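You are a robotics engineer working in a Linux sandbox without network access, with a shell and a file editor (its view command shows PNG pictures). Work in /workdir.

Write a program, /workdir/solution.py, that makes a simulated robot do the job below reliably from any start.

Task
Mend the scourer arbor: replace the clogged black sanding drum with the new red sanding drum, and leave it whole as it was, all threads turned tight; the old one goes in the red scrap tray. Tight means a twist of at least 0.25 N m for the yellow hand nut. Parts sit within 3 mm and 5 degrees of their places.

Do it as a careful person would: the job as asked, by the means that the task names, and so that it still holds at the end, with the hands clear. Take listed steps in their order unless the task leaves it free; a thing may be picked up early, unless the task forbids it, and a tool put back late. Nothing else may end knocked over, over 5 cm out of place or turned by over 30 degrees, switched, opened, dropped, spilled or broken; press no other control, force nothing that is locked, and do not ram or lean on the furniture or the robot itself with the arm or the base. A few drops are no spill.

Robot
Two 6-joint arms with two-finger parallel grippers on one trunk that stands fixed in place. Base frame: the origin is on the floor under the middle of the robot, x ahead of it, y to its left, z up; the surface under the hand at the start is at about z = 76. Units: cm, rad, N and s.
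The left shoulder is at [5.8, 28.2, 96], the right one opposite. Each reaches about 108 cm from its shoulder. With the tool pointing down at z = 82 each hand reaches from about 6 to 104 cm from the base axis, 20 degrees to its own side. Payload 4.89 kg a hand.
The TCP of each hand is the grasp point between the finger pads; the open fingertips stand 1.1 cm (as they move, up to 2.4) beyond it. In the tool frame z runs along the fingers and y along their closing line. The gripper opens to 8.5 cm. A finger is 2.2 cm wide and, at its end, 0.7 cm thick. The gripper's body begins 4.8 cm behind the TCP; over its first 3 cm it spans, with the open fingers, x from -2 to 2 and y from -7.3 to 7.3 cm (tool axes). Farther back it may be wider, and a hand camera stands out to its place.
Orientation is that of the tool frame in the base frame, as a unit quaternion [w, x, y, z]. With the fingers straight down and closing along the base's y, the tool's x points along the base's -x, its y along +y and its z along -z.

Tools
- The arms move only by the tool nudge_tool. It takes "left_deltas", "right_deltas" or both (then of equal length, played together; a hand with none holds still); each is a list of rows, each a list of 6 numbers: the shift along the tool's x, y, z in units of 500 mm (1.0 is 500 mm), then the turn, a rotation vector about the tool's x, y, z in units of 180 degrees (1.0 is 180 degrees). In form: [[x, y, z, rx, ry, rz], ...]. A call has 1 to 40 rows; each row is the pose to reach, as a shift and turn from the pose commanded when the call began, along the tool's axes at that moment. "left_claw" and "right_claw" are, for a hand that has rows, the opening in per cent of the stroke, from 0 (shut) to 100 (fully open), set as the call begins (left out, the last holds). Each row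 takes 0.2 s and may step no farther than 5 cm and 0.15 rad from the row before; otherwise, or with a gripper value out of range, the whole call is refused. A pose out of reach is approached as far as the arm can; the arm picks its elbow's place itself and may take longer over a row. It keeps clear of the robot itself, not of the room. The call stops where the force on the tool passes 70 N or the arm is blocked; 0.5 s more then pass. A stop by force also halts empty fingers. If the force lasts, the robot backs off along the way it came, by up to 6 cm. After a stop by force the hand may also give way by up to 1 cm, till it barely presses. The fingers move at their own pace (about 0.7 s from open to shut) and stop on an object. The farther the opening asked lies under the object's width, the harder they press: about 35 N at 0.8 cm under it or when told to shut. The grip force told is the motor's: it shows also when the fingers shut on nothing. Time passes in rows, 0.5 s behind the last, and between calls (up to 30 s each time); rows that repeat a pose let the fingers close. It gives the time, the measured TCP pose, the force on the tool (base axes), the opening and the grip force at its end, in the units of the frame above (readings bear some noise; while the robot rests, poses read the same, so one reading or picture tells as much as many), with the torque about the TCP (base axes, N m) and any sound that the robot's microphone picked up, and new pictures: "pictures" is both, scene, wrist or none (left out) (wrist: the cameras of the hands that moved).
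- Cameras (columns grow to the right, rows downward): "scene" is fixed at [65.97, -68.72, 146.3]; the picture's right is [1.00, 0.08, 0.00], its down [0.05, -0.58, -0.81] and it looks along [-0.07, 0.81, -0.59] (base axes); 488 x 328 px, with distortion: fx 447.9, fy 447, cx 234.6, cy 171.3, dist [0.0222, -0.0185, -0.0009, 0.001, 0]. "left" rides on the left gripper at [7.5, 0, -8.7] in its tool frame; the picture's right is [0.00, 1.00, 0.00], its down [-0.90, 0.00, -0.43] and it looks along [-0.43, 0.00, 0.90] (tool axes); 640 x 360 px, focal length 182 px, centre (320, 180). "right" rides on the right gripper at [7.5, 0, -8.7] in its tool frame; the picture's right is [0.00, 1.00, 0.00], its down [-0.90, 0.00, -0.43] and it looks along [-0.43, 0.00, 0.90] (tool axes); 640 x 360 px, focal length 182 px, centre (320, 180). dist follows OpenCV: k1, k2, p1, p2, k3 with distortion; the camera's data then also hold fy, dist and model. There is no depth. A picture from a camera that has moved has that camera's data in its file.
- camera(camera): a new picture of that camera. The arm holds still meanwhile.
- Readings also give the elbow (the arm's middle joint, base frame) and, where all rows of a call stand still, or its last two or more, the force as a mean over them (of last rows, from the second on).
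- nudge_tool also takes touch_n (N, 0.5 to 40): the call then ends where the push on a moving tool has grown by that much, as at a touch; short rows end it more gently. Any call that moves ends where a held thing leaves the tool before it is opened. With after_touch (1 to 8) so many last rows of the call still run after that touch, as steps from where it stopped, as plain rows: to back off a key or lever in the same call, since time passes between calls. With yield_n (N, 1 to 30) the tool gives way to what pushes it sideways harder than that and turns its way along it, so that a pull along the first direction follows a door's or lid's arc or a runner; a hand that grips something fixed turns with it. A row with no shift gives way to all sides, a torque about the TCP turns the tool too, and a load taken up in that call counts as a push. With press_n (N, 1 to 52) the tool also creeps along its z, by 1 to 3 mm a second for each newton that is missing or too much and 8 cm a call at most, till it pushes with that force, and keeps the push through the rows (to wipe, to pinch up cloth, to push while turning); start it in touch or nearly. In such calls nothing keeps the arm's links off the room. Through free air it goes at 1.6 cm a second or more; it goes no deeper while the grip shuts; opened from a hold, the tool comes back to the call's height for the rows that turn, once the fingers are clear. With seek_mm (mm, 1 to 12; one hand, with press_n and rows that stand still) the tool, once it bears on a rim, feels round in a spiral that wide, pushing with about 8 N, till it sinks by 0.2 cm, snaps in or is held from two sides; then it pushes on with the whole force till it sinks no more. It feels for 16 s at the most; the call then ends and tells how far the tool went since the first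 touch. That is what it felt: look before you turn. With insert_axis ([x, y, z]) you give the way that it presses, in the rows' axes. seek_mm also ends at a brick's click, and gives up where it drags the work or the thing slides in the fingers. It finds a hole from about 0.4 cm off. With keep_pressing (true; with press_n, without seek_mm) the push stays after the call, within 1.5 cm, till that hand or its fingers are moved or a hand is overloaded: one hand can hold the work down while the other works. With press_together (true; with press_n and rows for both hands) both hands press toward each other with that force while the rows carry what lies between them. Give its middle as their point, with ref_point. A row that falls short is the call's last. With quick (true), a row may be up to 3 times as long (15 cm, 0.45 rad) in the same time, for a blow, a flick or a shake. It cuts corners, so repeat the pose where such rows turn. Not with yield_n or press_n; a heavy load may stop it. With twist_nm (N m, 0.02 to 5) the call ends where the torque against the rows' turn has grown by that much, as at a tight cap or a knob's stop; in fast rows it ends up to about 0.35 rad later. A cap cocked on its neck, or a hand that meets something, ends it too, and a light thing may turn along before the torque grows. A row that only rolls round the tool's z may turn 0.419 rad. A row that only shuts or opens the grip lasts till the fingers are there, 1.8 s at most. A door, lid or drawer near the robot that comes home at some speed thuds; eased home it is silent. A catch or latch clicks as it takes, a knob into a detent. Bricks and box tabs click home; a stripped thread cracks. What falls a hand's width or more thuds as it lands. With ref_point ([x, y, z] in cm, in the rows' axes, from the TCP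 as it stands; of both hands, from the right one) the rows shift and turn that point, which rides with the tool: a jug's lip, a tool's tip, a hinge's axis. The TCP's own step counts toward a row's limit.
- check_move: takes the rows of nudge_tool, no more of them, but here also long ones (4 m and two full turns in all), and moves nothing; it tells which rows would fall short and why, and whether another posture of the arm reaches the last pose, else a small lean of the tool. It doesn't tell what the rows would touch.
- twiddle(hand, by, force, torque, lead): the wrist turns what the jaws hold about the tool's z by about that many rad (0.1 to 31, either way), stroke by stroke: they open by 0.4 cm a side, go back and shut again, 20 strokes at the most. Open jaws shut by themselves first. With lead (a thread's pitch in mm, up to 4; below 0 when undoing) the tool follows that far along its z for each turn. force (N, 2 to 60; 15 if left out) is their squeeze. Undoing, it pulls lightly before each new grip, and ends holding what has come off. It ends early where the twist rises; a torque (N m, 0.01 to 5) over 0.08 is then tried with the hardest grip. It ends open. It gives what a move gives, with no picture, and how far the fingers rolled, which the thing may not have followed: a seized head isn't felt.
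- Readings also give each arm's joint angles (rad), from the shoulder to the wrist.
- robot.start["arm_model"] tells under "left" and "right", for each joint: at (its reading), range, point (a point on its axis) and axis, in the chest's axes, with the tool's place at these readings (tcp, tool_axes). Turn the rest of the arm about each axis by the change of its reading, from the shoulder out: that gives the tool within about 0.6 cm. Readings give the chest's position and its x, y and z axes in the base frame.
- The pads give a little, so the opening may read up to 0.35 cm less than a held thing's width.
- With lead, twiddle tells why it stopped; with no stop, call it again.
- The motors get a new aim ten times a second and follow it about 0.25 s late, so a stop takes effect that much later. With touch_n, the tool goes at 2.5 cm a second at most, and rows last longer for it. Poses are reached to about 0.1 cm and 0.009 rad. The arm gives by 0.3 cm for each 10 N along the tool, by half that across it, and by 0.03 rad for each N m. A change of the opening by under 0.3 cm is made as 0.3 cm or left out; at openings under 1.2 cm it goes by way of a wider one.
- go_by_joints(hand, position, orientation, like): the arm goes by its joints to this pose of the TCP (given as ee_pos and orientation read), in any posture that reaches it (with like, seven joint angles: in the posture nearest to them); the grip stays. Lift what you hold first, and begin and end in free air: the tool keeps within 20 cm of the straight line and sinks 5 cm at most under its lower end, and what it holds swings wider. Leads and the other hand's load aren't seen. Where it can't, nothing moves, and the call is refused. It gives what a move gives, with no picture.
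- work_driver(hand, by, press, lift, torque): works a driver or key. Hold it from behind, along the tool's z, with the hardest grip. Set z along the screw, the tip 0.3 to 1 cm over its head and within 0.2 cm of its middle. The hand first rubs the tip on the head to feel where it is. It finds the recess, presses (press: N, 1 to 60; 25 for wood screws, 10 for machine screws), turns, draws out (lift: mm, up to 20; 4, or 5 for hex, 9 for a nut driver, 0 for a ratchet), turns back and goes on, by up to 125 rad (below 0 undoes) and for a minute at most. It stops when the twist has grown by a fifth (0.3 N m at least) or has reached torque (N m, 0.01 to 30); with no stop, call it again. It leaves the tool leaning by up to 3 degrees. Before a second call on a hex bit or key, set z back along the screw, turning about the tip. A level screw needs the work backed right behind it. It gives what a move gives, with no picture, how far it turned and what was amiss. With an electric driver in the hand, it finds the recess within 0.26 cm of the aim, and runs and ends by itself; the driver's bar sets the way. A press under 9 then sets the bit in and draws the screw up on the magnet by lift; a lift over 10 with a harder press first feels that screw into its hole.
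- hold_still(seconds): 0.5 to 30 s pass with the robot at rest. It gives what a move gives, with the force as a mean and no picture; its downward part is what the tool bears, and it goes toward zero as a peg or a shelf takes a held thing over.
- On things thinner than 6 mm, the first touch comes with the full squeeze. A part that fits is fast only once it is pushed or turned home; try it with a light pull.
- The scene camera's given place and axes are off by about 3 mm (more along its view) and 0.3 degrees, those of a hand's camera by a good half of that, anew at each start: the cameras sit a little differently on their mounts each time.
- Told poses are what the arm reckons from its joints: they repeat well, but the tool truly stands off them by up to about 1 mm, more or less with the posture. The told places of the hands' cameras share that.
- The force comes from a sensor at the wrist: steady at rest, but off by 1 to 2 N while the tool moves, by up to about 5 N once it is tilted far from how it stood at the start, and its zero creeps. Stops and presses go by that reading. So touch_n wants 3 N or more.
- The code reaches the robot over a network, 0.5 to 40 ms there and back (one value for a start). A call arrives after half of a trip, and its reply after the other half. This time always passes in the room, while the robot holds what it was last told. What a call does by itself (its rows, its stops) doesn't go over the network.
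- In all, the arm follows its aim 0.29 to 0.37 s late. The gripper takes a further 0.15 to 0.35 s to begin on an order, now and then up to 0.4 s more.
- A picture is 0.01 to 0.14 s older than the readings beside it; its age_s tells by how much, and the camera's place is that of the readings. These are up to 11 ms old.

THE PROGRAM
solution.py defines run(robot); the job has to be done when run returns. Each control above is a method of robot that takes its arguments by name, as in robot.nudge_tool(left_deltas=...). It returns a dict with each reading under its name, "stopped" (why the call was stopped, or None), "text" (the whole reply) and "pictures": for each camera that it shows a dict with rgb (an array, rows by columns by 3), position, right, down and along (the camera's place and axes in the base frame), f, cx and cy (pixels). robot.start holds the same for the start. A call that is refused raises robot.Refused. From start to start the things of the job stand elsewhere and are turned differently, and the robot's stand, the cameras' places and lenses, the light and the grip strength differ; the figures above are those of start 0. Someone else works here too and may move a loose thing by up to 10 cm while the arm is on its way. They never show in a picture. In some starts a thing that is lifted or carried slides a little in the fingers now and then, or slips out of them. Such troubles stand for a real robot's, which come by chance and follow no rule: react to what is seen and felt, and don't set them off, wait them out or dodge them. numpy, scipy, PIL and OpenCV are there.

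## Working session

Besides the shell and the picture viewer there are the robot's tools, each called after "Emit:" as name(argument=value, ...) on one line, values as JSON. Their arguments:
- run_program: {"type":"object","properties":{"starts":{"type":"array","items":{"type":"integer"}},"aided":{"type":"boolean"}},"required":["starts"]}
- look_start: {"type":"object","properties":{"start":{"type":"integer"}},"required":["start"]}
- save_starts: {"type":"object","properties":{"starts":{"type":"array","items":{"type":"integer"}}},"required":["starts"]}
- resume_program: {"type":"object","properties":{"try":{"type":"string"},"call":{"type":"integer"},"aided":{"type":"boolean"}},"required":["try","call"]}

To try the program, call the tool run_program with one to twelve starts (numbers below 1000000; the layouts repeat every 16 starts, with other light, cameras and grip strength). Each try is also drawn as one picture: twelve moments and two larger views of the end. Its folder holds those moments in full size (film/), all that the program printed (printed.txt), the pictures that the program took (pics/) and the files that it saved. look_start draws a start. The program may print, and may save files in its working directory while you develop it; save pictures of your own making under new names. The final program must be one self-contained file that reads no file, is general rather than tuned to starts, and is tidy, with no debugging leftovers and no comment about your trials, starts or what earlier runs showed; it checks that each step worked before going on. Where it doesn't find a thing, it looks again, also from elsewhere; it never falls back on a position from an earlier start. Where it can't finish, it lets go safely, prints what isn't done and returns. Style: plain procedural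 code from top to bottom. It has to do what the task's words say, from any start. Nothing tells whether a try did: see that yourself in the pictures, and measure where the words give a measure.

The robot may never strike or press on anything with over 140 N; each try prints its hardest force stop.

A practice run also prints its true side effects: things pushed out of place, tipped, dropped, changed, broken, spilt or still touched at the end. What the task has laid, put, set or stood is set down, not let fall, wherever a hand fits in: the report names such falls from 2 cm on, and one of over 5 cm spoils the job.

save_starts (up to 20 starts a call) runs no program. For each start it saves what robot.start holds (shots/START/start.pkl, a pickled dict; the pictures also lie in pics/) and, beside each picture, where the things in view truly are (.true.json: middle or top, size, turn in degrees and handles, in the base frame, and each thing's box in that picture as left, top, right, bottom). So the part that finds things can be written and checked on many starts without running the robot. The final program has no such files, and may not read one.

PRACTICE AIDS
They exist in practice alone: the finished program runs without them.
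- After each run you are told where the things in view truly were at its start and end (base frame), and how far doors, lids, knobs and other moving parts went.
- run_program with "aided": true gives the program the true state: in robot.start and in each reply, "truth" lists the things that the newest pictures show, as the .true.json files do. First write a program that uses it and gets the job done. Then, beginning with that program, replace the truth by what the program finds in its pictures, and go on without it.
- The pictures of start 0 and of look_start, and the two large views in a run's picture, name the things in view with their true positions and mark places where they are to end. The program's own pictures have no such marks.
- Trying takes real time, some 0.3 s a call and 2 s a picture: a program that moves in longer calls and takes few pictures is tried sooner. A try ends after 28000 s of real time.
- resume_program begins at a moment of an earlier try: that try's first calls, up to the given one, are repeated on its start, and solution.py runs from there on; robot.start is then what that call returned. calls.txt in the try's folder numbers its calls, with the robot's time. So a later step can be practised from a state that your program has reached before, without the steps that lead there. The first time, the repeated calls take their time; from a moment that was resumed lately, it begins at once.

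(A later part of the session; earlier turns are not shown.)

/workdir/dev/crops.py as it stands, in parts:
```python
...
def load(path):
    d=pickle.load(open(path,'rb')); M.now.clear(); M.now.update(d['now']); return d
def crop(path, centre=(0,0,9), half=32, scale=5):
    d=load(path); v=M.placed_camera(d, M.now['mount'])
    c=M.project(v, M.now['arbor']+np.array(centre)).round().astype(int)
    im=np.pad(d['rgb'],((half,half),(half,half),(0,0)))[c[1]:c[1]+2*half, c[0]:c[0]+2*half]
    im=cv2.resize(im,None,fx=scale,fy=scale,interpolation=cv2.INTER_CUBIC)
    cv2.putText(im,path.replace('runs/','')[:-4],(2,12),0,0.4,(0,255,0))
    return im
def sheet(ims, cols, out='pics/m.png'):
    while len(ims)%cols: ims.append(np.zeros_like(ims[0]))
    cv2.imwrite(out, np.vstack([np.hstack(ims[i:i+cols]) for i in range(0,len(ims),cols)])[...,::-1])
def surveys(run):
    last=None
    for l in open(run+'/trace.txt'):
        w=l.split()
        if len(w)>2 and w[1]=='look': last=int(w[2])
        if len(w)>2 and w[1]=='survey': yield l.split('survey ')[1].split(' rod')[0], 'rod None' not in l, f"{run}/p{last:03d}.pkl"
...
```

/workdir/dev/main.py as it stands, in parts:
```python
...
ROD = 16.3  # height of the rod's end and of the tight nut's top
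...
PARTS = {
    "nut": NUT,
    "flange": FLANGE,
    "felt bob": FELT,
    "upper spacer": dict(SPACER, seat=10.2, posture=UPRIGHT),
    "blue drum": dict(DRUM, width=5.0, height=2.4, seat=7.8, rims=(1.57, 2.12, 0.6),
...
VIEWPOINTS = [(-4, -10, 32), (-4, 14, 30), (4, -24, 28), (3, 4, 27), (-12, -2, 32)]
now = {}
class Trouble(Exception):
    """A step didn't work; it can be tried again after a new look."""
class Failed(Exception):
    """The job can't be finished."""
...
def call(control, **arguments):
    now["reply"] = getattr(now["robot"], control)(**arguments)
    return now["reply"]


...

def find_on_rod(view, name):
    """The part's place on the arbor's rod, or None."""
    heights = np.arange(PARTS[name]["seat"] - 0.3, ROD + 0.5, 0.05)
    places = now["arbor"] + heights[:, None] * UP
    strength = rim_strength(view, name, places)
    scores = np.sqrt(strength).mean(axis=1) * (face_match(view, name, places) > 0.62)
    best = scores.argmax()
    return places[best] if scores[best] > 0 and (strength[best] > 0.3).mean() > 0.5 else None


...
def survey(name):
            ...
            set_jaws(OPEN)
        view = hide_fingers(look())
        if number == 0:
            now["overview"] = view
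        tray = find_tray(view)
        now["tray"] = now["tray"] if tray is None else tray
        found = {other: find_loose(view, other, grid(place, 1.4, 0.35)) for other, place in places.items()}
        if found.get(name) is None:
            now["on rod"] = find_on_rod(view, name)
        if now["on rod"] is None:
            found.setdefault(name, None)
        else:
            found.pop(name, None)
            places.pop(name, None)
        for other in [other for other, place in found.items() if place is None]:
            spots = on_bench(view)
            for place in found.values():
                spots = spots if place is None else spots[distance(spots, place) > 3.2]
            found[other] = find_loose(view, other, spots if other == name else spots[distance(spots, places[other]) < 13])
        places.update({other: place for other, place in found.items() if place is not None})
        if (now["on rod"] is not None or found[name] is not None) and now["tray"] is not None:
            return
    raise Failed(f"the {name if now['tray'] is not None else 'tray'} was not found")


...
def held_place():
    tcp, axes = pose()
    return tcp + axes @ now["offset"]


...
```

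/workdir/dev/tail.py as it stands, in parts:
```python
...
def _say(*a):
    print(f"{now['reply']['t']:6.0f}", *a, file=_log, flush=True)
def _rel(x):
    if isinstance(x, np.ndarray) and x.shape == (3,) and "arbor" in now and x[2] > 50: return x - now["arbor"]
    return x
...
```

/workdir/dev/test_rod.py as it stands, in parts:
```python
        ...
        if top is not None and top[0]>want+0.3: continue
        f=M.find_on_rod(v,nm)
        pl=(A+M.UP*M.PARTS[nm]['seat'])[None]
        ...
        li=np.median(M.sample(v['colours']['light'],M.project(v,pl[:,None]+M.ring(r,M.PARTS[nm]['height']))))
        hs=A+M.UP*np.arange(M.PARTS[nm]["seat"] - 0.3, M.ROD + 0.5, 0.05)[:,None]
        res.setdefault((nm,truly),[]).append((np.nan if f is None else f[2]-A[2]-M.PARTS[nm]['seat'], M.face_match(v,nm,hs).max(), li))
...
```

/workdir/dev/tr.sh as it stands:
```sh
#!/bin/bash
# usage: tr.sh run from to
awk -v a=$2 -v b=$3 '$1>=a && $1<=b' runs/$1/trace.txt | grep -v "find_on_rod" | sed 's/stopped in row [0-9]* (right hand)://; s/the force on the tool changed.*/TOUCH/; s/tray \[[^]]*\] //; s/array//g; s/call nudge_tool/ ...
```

```bash
cd /workdir && python - <<'E'
s=open('dev/main.py').read()
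def rep(a,b):
    global s
    assert s.count(a)==1,(a,s.count(a))
    s=s.replace(a,b)
rep('''def find_on_rod(view, name):
    """The part's place on the arbor's rod, or None."""
    heights = np.arange(PARTS[name]["seat"] - 0.3, ROD + 0.5, 0.05)''','''def find_on_rod(view, name, highest):
    """The part's place on the arbor's rod, up to a height, or None."""
    heights = np.arange(PARTS[name]["seat"] - 0.3, highest, 0.05)''')
rep('now["on rod"] = find_on_rod(view, name)','now["on rod"] = find_on_rod(view, name, PARTS[name]["seat"] + 1.3)')
rep('''    raise Failed(f"the {name if now['tray'] is not None else 'tray'} was not found")
''','''    if now["tray"] is None:
        raise Failed("the tray was not found")
    now["on rod"] = find_on_rod(now["overview"], name, ROD + 0.5)
    if now["on rod"] is None:
        raise Failed(f"the {name} was not found")
    places.pop(name, None)
''')
open('dev/main.py','w').write(s)
E
sed -i 's/f=M.find_on_rod(v,nm)/f=M.find_on_rod(v,nm,M.PARTS[nm]["seat"]+1.3)/; s/M.ROD + 0.5, 0.05/M.PARTS[nm]["seat"]+1.3, 0.05/' dev/test_rod.py
python dev/test_rod.py runs/010_* runs/013_start[1-8] | sed 's/np.float64//g' | grep "spacer\|felt"
cat > dev/inject.py <<'E'

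# ---- development only: fault injection to exercise the recovery
_rng = np.random.default_rng()
_play = play
_P = 0.10
def play(rows, **options):
    if now["held"] and not options and len(rows) > 4 and _rng.random() < _P:
        rows = np.array(rows); k = int(_rng.integers(2, len(rows) - 1))
        _play(rows[:k])
        name = now["held"]; step = (rows[k] - rows[k - 1]) * (k < len(rows) - 4)
        _say("INJECT", name, _rel(held_place()))
        w = PARTS[name]["width"]
        call("nudge_tool", right_deltas=[list(map(float, step * j)) for j in (1, 2, 3)], right_claw=(w + 0.7) / 8.5 * 100)
        call("nudge_tool", right_deltas=[[0] * 6] * 3, right_claw=(w - PARTS[name]["squeeze"]) / 8.5 * 100)
        call("hold_still", seconds=1.5)
        raise Trouble("injected slip")
    return _play(rows, **options)
E
cat dev/main.py dev/tail.py dev/inject.py > solution.py
```

```text
('felt bob', False) 20 found 0 h  match 0.28..0.41 light -0.07..0.10
('felt bob', True) 19 found 19 h ((-0.05), (0.4)) match 0.96..1.00 light 0.41..0.61
('lower spacer', False) 18 found 0 h  match 0.00..0.16 light -0.88..-0.63
('lower spacer', True) 18 found 18 h ((-0.3), (0.05)) match 0.81..0.99 light 0.04..0.28
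('upper spacer', False) 18 found 0 h  match 0.27..0.56 light -0.81..-0.47
('upper spacer', True) 18 found 18 h ((-0.3), (-0.15)) match 0.92..1.00 light 0.08..0.23
```

Emit:
run_program(starts=[10,11,12,13,14,15], aided=true)

```text
start 10: the program ran to its end; ended at 942 s after 403 calls; force stops 0; side effects: none; picture: runs/014_start10/film.png
truly, at the start (base frame, cm): new red sanding drum middle [60.8, -23.7, 77.5], turned -155.0 degrees; blue sanding drum middle [66.0, -1.0, 85.0], turned -90.0 degrees; felt bob middle [66.0, -1.0, 88.4], turned -90.0 degrees; arbor flange middle [66.0, -1.0, 89.9], turned -90.0 degrees; yellow hand nut middle [66.0, -1.0, 91.3], turned -90.0 degrees; clogged black sanding drum middle [66.0, -1.0, 81.1], turned -90.0 degrees; red scrap tray top [56.0, 24.0, 76.4], turned -90.0 degrees; red scrap tray middle [56.0, 24.0, 77.5], turned -90.0 degrees
truly, at the end (base frame, cm): new red sanding drum middle [66.0, -1.0, 81.1], turned -109.0 degrees; blue sanding drum middle [66.0, -1.0, 85.0], turned -90.0 degrees; felt bob middle [66.0, -1.0, 88.4], turned -90.0 degrees; arbor flange middle [61.5, 3.7, 77.7], turned -90.0 degrees; yellow hand nut middle [55.5, -9.2, 76.9], turned 96.0 degrees; clogged black sanding drum middle [56.0, 24.1, 77.9], turned -89.0 degrees; red scrap tray top [56.0, 24.0, 76.4], turned -90.0 degrees; low carton left flap middle [96.5, -11.5, 91.4], turned to 110.0 degrees (shut 0.0, open 150.0); low carton front flap middle [86.2, -26.0, 81.9], turned to -60.0 degrees (shut 0.0, open 150.0)
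truly, parts that move: low carton left flap turns from 0 (shut) to 150 (open) degrees: 110 at the start, 110 to 110 on the way, 110 at the end; low carton front flap turns from 0 (shut) to 150 (open) degrees: -60 at the start, -60 to -60 on the way, -60 at the end; low carton right flap turns from 0 (shut) to 150 (open) degrees: 176 at the start, 176 to 176 on the way, 176 at the end; low carton back flap turns from 0 (shut) to 150 (open) degrees: 125 at the start, 125 to 125 on the way, 125 at the end
The nut: injected slip. Looking again.
The felt bob: injected slip. Looking again.
The upper spacer: the fingers met something on the way down. Looking again.
The flange: injected slip. Looking again.
The flange: injected slip. Looking again.
The flange: it is not where it was seen. Looking again.
The flange: it is not where it was seen. Looking again.
The flange: it is not where it was seen. Looking again.
The flange: it is not where it was seen. Looking again.
Stopped: the flange could not be brought to its place. Not done: fit the flange; fit the nut; see that the old drum is in the tray.

start 11: the program ran to its end; ended at 766 s after 307 calls; force stops 0; side effects: none; picture: runs/014_start11/film.png
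truly, at the start (base frame, cm): new red sanding drum middle [46.0, -23.6, 77.5], turned 18.0 degrees; blue sanding drum middle [56.0, -1.0, 85.0], turned -90.0 degrees; felt bob middle [56.0, -1.0, 88.4], turned -90.0 degrees; arbor flange middle [56.0, -1.0, 89.9], turned -90.0 degrees; yellow hand nut middle [56.0, -1.0, 91.3], turned -90.0 degrees; clogged black sanding drum middle [56.0, -1.0, 81.1], turned -90.0 degrees; red scrap tray top [46.0, 24.0, 76.4], turned -90.0 degrees; red scrap tray middle [46.0, 24.0, 77.5], turned -90.0 degrees; low carton front flap middle [76.2, -26.0, 81.9], turned to -60.0 degrees (shut 0.0, open 150.0)
truly, at the end (base frame, cm): new red sanding drum middle [56.0, -1.0, 81.1], turned 63.0 degrees; arbor spacer middle [56.0, -1.0, 83.2], turned -95.0 degrees; blue sanding drum middle [49.2, -0.4, 77.8], turned -92.0 degrees; arbor spacer middle [56.1, -15.1, 76.6], turned -91.0 degrees; felt bob middle [59.2, 9.9, 77.0], turned -91.0 degrees; arbor flange middle [47.5, 9.1, 76.5], turned -166.0 degrees; yellow hand nut middle [48.2, -9.1, 76.9], turned 90.0 degrees; clogged black sanding drum middle [46.4, 24.0, 77.9], turned -92.0 degrees; red scrap tray top [46.1, 24.0, 76.4], turned -90.0 degrees; low carton left flap middle [86.5, -11.5, 91.4], turned to 110.0 degrees (shut 0.0, open 150.0); low carton front flap middle [76.2, -26.0, 81.9], turned to -60.0 degrees (shut 0.0, open 150.0)
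truly, parts that move: low carton front flap turns from 0 (shut) to 150 (open) degrees: -60 at the start, -60 to -60 on the way, -60 at the end; low carton left flap turns from 0 (shut) to 150 (open) degrees: 110 at the start, 110 to 110 on the way, 110 at the end; low carton right flap turns from 0 (shut) to 150 (open) degrees: 176 at the start, 176 to 176 on the way, 176 at the end; low carton back flap turns from 0 (shut) to 150 (open) degrees: 125 at the start, 125 to 125 on the way, 125 at the end
The flange: injected slip. Looking again.
The blue drum: injected slip. Looking again.
The blue drum: the fingers met something on the way down. Looking again.
The blue drum: the fingers met something on the way down. Looking again.
The blue drum: the fingers met something on the way down. Looking again.
The blue drum: the fingers met something on the way down. Looking again.
The blue drum: the fingers met something on the way down. Looking again.
The blue drum: the fingers met something on the way down. Looking again.
Stopped: the blue drum could not be brought to its place. Not done: fit the blue drum; fit the upper spacer; fit the felt bob; fit the flange; fit the nut; see that the old drum is in the tray.

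start 12: the program ran to its end; ended at 611 s after 221 calls; force stops 0; side effects: arbor coarse is still touched; picture: runs/014_start12/film.png
truly, at the start (base frame, cm): new red sanding drum middle [65.8, -25.3, 77.5], turned 100.0 degrees; blue sanding drum middle [71.0, 4.0, 85.0], turned -90.0 degrees; felt bob middle [71.0, 4.0, 88.4], turned -90.0 degrees; arbor flange middle [71.0, 4.0, 89.9], turned -90.0 degrees; yellow hand nut middle [71.0, 4.0, 91.3], turned -90.0 degrees; clogged black sanding drum middle [71.0, 4.0, 81.1], turned -90.0 degrees; red scrap tray top [61.0, 29.0, 76.4], turned -90.0 degrees; red scrap tray middle [61.0, 29.0, 77.5], turned -90.0 degrees
truly, at the end (base frame, cm): new red sanding drum middle [58.0, -20.7, 77.5], turned 100.0 degrees; arbor spacer middle [57.0, 15.9, 76.6], turned -92.0 degrees; blue sanding drum middle [61.1, -11.0, 77.2], turned -91.0 degrees; arbor spacer middle [57.6, 5.8, 76.6], turned -82.0 degrees; felt bob middle [71.0, -10.1, 77.0], turned -90.0 degrees; arbor flange middle [66.5, 15.6, 76.5], turned 153.0 degrees; yellow hand nut middle [64.1, -1.9, 76.9], turned 160.0 degrees; clogged black sanding drum middle [62.1, 29.0, 77.9], turned -104.0 degrees; red scrap tray top [61.5, 29.0, 76.4], turned -90.0 degrees; low carton front flap middle [91.2, -21.0, 81.9], turned to -60.0 degrees (shut 0.0, open 150.0); tipped sole middle [55.6, -56.8, 83.4], turned 13.0 degrees; tipped sole middle [55.9, -58.2, 79.8], turned -1.0 degrees; tipped sole middle [64.7, -59.2, 86.7], turned -34.0 degrees; tipped sole middle [70.0, -62.9, 82.7], turned -53.0 degrees; tipped sole middle [70.3, -63.1, 86.1], turned -75.0 degrees; low carton middle [101.5, -21.0, 80.7], turned -90.0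 degrees
truly, parts that move: low carton front flap turns from 0 (shut) to 150 (open) degrees: -60 at the start, -60 to -60 on the way, -60 at the end; low carton left flap turns from 0 (shut) to 150 (open) degrees: 110 at the start, 110 to 110 on the way, 110 at the end; low carton right flap turns from 0 (shut) to 150 (open) degrees: 176 at the start, 176 to 176 on the way, 176 at the end
The nut: it slipped out of the fingers. Looking again.
The flange: injected slip. Looking again.
The old drum: injected slip. Looking again.
The new drum: it is not where it was seen. Looking again.
The new drum: injected slip. Looking again.
Stopped: no place was found to put the new drum down. Not done: fit the new drum; fit the lower spacer; fit the blue drum; fit the upper spacer; fit the felt bob; fit the flange; fit the nut; see that the old drum is in the tray.
The hand could not let go: no place was found to put the new drum down.

start 13: the program ran to its end; ended at 610 s after 231 calls; force stops 0; side effects: arbor worn was dropped, not set down; picture: runs/014_start13/film.png
truly, at the start (base frame, cm): new red sanding drum middle [62.7, -26.1, 77.5], turned -79.0 degrees; blue sanding drum middle [56.0, -1.0, 85.0], turned -90.0 degrees; felt bob middle [56.0, -1.0, 88.4], turned -90.0 degrees; arbor flange middle [56.0, -1.0, 89.9], turned -90.0 degrees; yellow hand nut middle [56.0, -1.0, 91.3], turned -90.0 degrees; clogged black sanding drum middle [56.0, -1.0, 81.1], turned -90.0 degrees; red scrap tray top [46.0, 24.0, 76.4], turned -90.0 degrees; red scrap tray middle [46.0, 24.0, 77.5], turned -90.0 degrees; arbor leaflet middle [85.9, 12.3, 89.3], turned -63.0 degrees; low carton left flap middle [86.5, -11.5, 91.4], turned to 110.0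 degrees (shut 0.0, open 150.0); low carton front flap middle [76.2, -26.0, 81.9], turned to -60.0 degrees (shut 0.0, open 150.0)
truly, at the end (base frame, cm): new red sanding drum middle [62.7, -26.1, 77.5], turned -79.0 degrees; arbor spacer middle [64.0, -8.0, 76.6], turned -90.0 degrees; blue sanding drum middle [44.5, 11.5, 77.2], turned -87.0 degrees; arbor spacer middle [56.0, -15.1, 76.6], turned -90.0 degrees; felt bob middle [59.0, 7.3, 77.6], turned -103.0 degrees; arbor flange middle [48.6, 2.0, 76.5], turned -86.0 degrees; yellow hand nut middle [48.0, -9.1, 76.9], turned 89.0 degrees; clogged black sanding drum middle [52.2, 4.0, 78.7], turned 117.0 degrees; red scrap tray top [46.0, 24.0, 76.4], turned -90.0 degrees; low carton left flap middle [86.5, -11.5, 91.4], turned to 110.0 degrees (shut 0.0, open 150.0); low carton front flap middle [76.2, -26.0, 81.9], turned to -60.0 degrees (shut 0.0, open 150.0)
truly, parts that move: low carton left flap turns from 0 (shut) to 150 (open) degrees: 110 at the start, 110 to 110 on the way, 110 at the end; low carton front flap turns from 0 (shut) to 150 (open) degrees: -60 at the start, -60 to -60 on the way, -60 at the end; low carton right flap turns from 0 (shut) to 150 (open) degrees: 176 at the start, 176 to 176 on the way, 176 at the end; low carton back flap turns from 0 (shut) to 150 (open) degrees: 125 at the start, 125 to 125 on the way, 125 at the end
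The flange: injected slip. Looking again.
The felt bob: injected slip. Looking again.
The old drum: injected slip. Looking again.
The old drum: the fingers met something on the way down. Looking again.
The old drum: the fingers met something on the way down. Looking again.
The old drum: the fingers met something on the way down. Looking again.
The old drum: the fingers met something on the way down. Looking again.
The old drum: it is not where it was seen. Looking again.
Stopped: the old drum could not be brought to its place. Not done: put the old drum in the tray; fit the new drum; fit the lower spacer; fit the blue drum; fit the upper spacer; fit the felt bob; fit the flange; fit the nut; see that the old drum is in the tray.

start 14: the program ran to its end; ended at 934 s after 393 calls; force stops 0; side effects: none; picture: runs/014_start14/film.png
truly, at the start (base frame, cm): new red sanding drum middle [44.3, -17.0, 77.5], turned 145.0 degrees; blue sanding drum middle [46.0, -1.0, 85.0], turned -90.0 degrees; felt bob middle [46.0, -1.0, 88.4], turned -90.0 degrees; arbor flange middle [46.0, -1.0, 89.9], turned -90.0 degrees; yellow hand nut middle [46.0, -1.0, 91.3], turned -90.0 degrees; clogged black sanding drum middle [46.0, -1.0, 81.1], turned -90.0 degrees; red scrap tray top [36.0, 24.0, 76.4], turned -90.0 degrees; low carton left flap middle [76.5, -11.5, 91.4], turned to 110.0 degrees (shut 0.0, open 150.0); low carton front flap middle [66.2, -26.0, 81.9], turned to -60.0 degrees (shut 0.0, open 150.0); low carton right flap middle [76.5, -44.5, 86.2], turned to 176.0 degrees (shut 0.0, open 150.0); arbor leaflet middle [74.7, 11.2, 89.3], turned -55.0 degrees; low carton middle [76.5, -26.0, 80.7], turned -90.0 degrees; low carton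 back flap middle [92.0, -26.0, 89.4], turned to 125.0 degrees (shut 0.0, open 150.0); red scrap tray middle [36.0, 24.0, 77.5], turned -90.0 degrees
truly, at the end (base frame, cm): new red sanding drum middle [46.0, -1.0, 81.1], turned 108.0 degrees; blue sanding drum middle [46.0, -1.0, 85.0], turned -95.0 degrees; arbor spacer middle [46.0, -1.0, 86.8], turned 75.0 degrees; felt bob middle [49.2, 6.3, 77.8], turned -143.0 degrees; arbor flange middle [39.0, 7.0, 76.5], turned -89.0 degrees; yellow hand nut middle [38.0, -9.1, 76.9], turned 82.0 degrees; clogged black sanding drum middle [36.2, 24.5, 77.9], turned -93.0 degrees; red scrap tray top [36.0, 24.0, 76.4], turned -90.0 degrees; low carton left flap middle [76.5, -11.5, 91.4], turned to 110.0 degrees (shut 0.0, open 150.0); low carton front flap middle [66.2, -26.0, 81.9], turned to -60.0 degrees (shut 0.0, open 150.0)
truly, parts that move: low carton left flap turns from 0 (shut) to 150 (open) degrees: 110 at the start, 110 to 110 on the way, 110 at the end; low carton front flap turns from 0 (shut) to 150 (open) degrees: -60 at the start, -60 to -60 on the way, -60 at the end; low carton right flap turns from 0 (shut) to 150 (open) degrees: 176 at the start, 176 to 176 on the way, 176 at the end; low carton back flap turns from 0 (shut) to 150 (open) degrees: 125 at the start, 125 to 125 on the way, 125 at the end
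The flange: injected slip. Looking again.
The new drum: injected slip. Looking again.
The felt bob: it is not where it was seen. Looking again.
The felt bob: injected slip. Looking again.
The felt bob: it is not where it was seen. Looking again.
The felt bob: the fingers met something on the way down. Looking again.
The felt bob: it is not where it was seen. Looking again.
The felt bob: it is not where it was seen. Looking again.
Stopped: the felt bob could not be brought to its place. Not done: fit the felt bob; fit the flange; fit the nut; see that the old drum is in the tray.

start 15: the program ran to its end; ended at 278 s after 64 calls; force stops 0; side effects: arbor nut on the floor; picture: runs/014_start15/film.png
truly, at the start (base frame, cm): new red sanding drum middle [50.0, -13.5, 77.5], turned 140.0 degrees; blue sanding drum middle [61.0, -1.0, 85.0], turned -90.0 degrees; felt bob middle [61.0, -1.0, 88.4], turned -90.0 degrees; arbor flange middle [61.0, -1.0, 89.9], turned -90.0 degrees; yellow hand nut middle [61.0, -1.0, 91.3], turned -90.0 degrees; clogged black sanding drum middle [61.0, -1.0, 81.1], turned -90.0 degrees; red scrap tray top [51.0, 24.0, 76.4], turned -90.0 degrees; red scrap tray middle [51.0, 24.0, 77.5], turned -90.0 degrees; low carton front flap middle [81.2, -26.0, 81.9], turned to -60.0 degrees (shut 0.0, open 150.0)
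truly, at the end (base frame, cm): new red sanding drum middle [50.0, -13.5, 77.5], turned 140.0 degrees; blue sanding drum middle [61.0, -1.0, 85.0], turned -90.0 degrees; felt bob middle [61.0, -1.0, 88.4], turned -90.0 degrees; arbor flange middle [61.0, -1.0, 89.9], turned -90.0 degrees; yellow hand nut middle [32.6, 21.6, 0.9], turned -124.0 degrees; clogged black sanding drum middle [61.0, -1.0, 81.1], turned -90.0 degrees; red scrap tray top [51.0, 24.0, 76.4], turned -90.0 degrees; red scrap tray middle [51.0, 24.0, 77.5], turned -90.0 degrees
truly, parts that move: low carton front flap turns from 0 (shut) to 150 (open) degrees: -60 at the start, -60 to -60 on the way, -60 at the end; low carton left flap turns from 0 (shut) to 150 (open) degrees: 110 at the start, 110 to 110 on the way, 110 at the end; low carton right flap turns from 0 (shut) to 150 (open) degrees: 176 at the start, 176 to 176 on the way, 176 at the end; low carton back flap turns from 0 (shut) to 150 (open) degrees: 125 at the start, 125 to 125 on the way, 125 at the end
The nut: injected slip. Looking again.
Stopped: the nut was not found. Not done: take off the nut; take off the flange; take off the felt bob; take off the upper spacer; take off the blue drum; take off the lower spacer; put the old drum in the tray; fit the new drum; fit the lower spacer; fit the blue drum; fit the upper spacer; fit the felt bob; fit the flange; fit the nut; see that the old drum is in the tray.
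```

```bash
cd /workdir && grep -h "INJECT\|left the tool" runs/014_*/trace.txt | cut -c1-120; cat > dev/last.py <<'E'
import sys,glob,pickle,numpy as np
sys.path.insert(0,'dev'); import main as M; from crops import *
ims=[]
for run in sys.argv[1:]:
    s=list(surveys(run))
    ps=[p for p in sorted(glob.glob(run+'/p*.pkl')) if np.linalg.norm(load(p)['tcp'][0]-M.now.get('arbor',0)-M.VIEWPOINTS[0])<1]
    p=ps[-1]; d=load(p)
    print(run,[(t['name'][:12],(np.array(t['centre'])-M.now['arbor']).round(1).tolist(),t['tilt']) for t in d['truth'] or [] if t.get('tilt',0)>3 and 'arton' not in t['name'] and 'sole' not in t['name'] and 'leaf' not in t['name']])
    ims.append(crop(p,(-3,0,0),70,3))
sheet(ims,3)
E
python dev/last.py runs/014_*
```

```text
   270 INJECT nut [-7.97 -8.06 11.01]
   346 INJECT felt bob [  0.   -13.92   8.55]
   824 INJECT flange [-7.21  7.92  1.05]
   860 INJECT flange [-4.45  4.77 18.82]
   301 INJECT flange [-2.74  3.26 18.73]
   420 INJECT blue drum [-8.02  0.69 18.78]
   270    call nudge_tool ['touch_n'] [-7.98 -7.99  4.32] F [0.1, 0.2, 2.2] Tz 0.01 w 2.66 g 0.1 stopped in row 10 (righ
   302 INJECT flange [-2.74  3.26 18.71]
   514 INJECT old drum [-3.71  5.24 18.75]
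   602 INJECT new drum [-13.   -24.64   1.01]
   296 INJECT flange [-2.8   3.24 18.82]
   331 INJECT felt bob [ 2.01  7.31 18.72]
   501 INJECT old drum [-5.03  6.98 18.71]
   295 INJECT flange [-7.02  8.06  8.58]
   541 INJECT new drum [-0.61 -5.9  18.83]
   834 INJECT felt bob [ 6.1   7.51 18.83]
   251 INJECT nut [-3.39  3.67 17.75]
runs/014_start10 []
runs/014_start11 [('blue sanding', [-6.9, 0.7, 1.9], 19), ('arbor flange', [-8.6, 10.2, 0.6], 180)]
runs/014_start12 [('arbor flange', [-4.5, 11.7, 0.6], 180), ('clogged blac', [-8.9, 25.1, 2.0], 180)]
runs/014_start13 [('felt bob', [3.0, 8.5, 1.7], 15), ('clogged blac', [-3.8, 5.2, 2.8], 180)]
runs/014_start14 [('felt bob', [3.1, 7.3, 1.9], 19)]
runs/014_start15 [('yellow hand ', [-28.4, 22.7, -75.1], 180)]
```

View /workdir/pics/m.png

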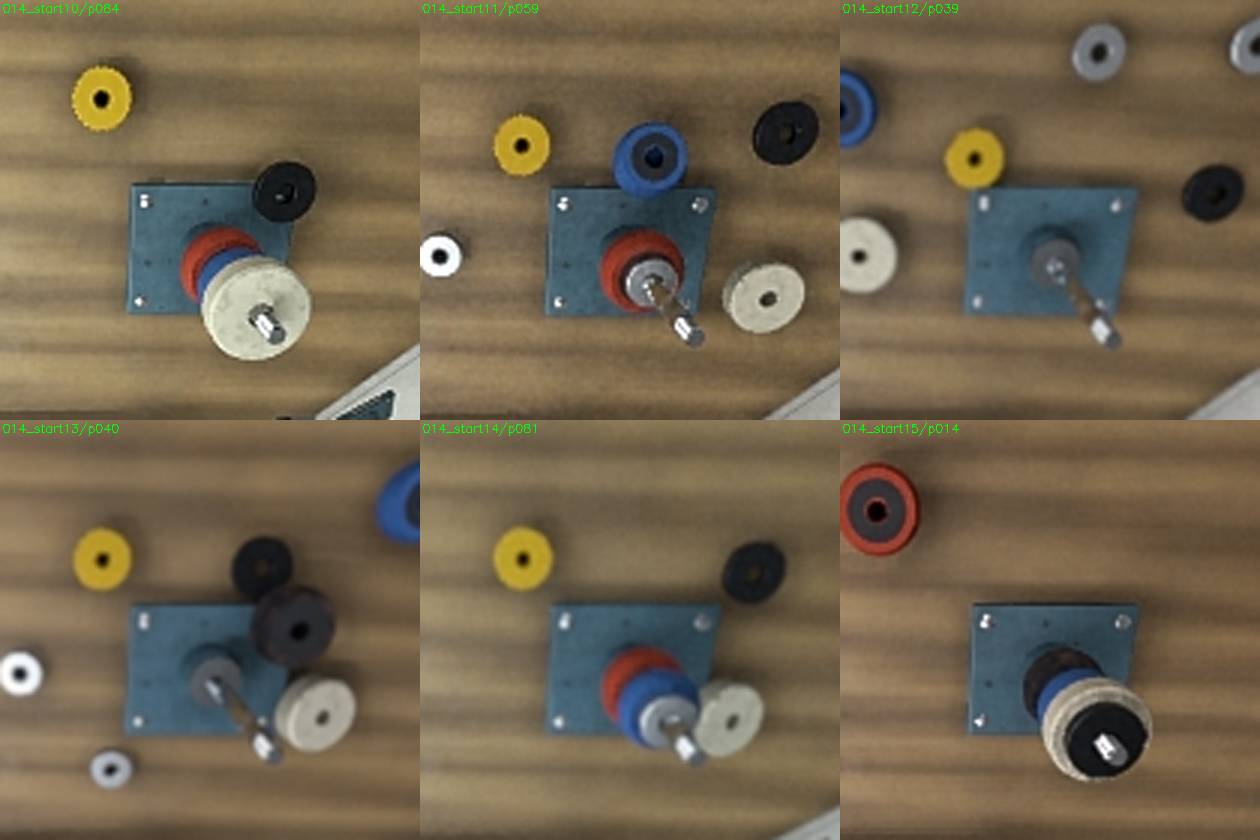

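```bash
cd /workdir && cp dev/main.py dev/main_v1.py && dev/tr.sh 014_start10 690 745 200 | grep -v "look" | head -30
```

```text
 695 ['right_claw'] [ 7.9 -7.29 7.08] F [0.23, -0.39, 0.08] Tz 0.02 w 5.24 g 0.1 
 695 fit_part (view upper spacer [ 8.15 -6.71 0. ] 0.60) -> [ 7.93 -6.98 0. ]
 699 ['touch_n'] [ 7.92 -6.95 3.3 ] F [-0.1, -0.1, 1.3] Tz 0.02 w 5.24 g 0.4 TOUCH
 699 feel_down (3.48 0.35 5) -> True
 699 == let_go ()
 710 ['right_claw'] [ -3.89 -10.01 32.01] F [0.32, -0.38, 0.26] Tz -0.01 w 8.51 g 0.0 
 710 survey upper spacer rod None {'nut': (-10.3, -8.2), 'flange': (-7.1, 8.0), 'felt bob': (-0.1, -13.8), 'upper spacer': (7.9, -7.0), 'old drum': (-9.9, 24.7)} [(([ 8. , -6.85, 0.09]), 0)]
 710 == put_on (upper spacer)
 710 == pick (upper spacer (0.00 0.00))
 718 ['right_claw'] [ 7.94 -6.98 7.08] F [0.05, -0.52, 0.16] Tz 0.0 w 5.24 g 0.1 
 718 fit_part (view upper spacer [ 8.15 -7.16 0. ] 0.60) -> [ 7.95 -7.06 0. ]
 722 feel_down (3.51 0.35 5) -> False
 724 ['right_claw'] [ 7.96 -7.02 2.58] F [0.17, -0.65, 0.25] Tz 0.02 w 3.08 g 35.7 
 726 fit_part (view upper spacer [ 7.95 -7.06 1.5 ] 1.20 1.60) -> [ 7.8 -7.01 1.46]
 726 grip True off-nominal [-0.13 -0. 0.01] at [ 7.81 -7.04 1.5 ] [(([0.1 , 0.15, 6.69]), 0), (([ 7.9 , -6.95, 1.59]), 0)]
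 726 == aim_at_rod (upper spacer)
 736 fit_part (view upper spacer [ 0.06 0.1 18.96] 1.20 1.60) -> [-0.13 -0.2 18.74]
 736 grip True off-nominal [-0.06 -0.17 0.01] at [-0.13 -0.04 18.96] [(([-0.1 , 0.05, 19.09]), 0)]
 737 fit_part (view upper spacer [-0.02 0.03 17.01] 1.20 1.60) -> [-0.04 -0.1 16.75]
 737 grip True off-nominal [-0.08 -0.11 0.01] at [-0.04 0.09 17.01] [(([-0. , 0.15, 17.09]), 0)]
 738 fit_part (view upper spacer [-0.04 0.08 17.02] 1.20 1.60) -> [-0.04 -0.08 16.8 ]
 738 grip True off-nominal [-0.08 -0.11 0.01] at [-0.04 0.08 17.02] [(([-0. , 0.15, 17.09]), 0)]
 740 fit_part (view upper spacer [ 0.07 0.03 17.02] 1.20 1.60) -> [ 0.09 -0.17 16.8 ]
 740 grip True off-nominal [-0.06 -0.15 0.01] at [ 0.09 -0.01 17.02] [(([ 0.2 , 0.05, 17.09]), 0)]
 741 == thread_on (upper spacer)
```

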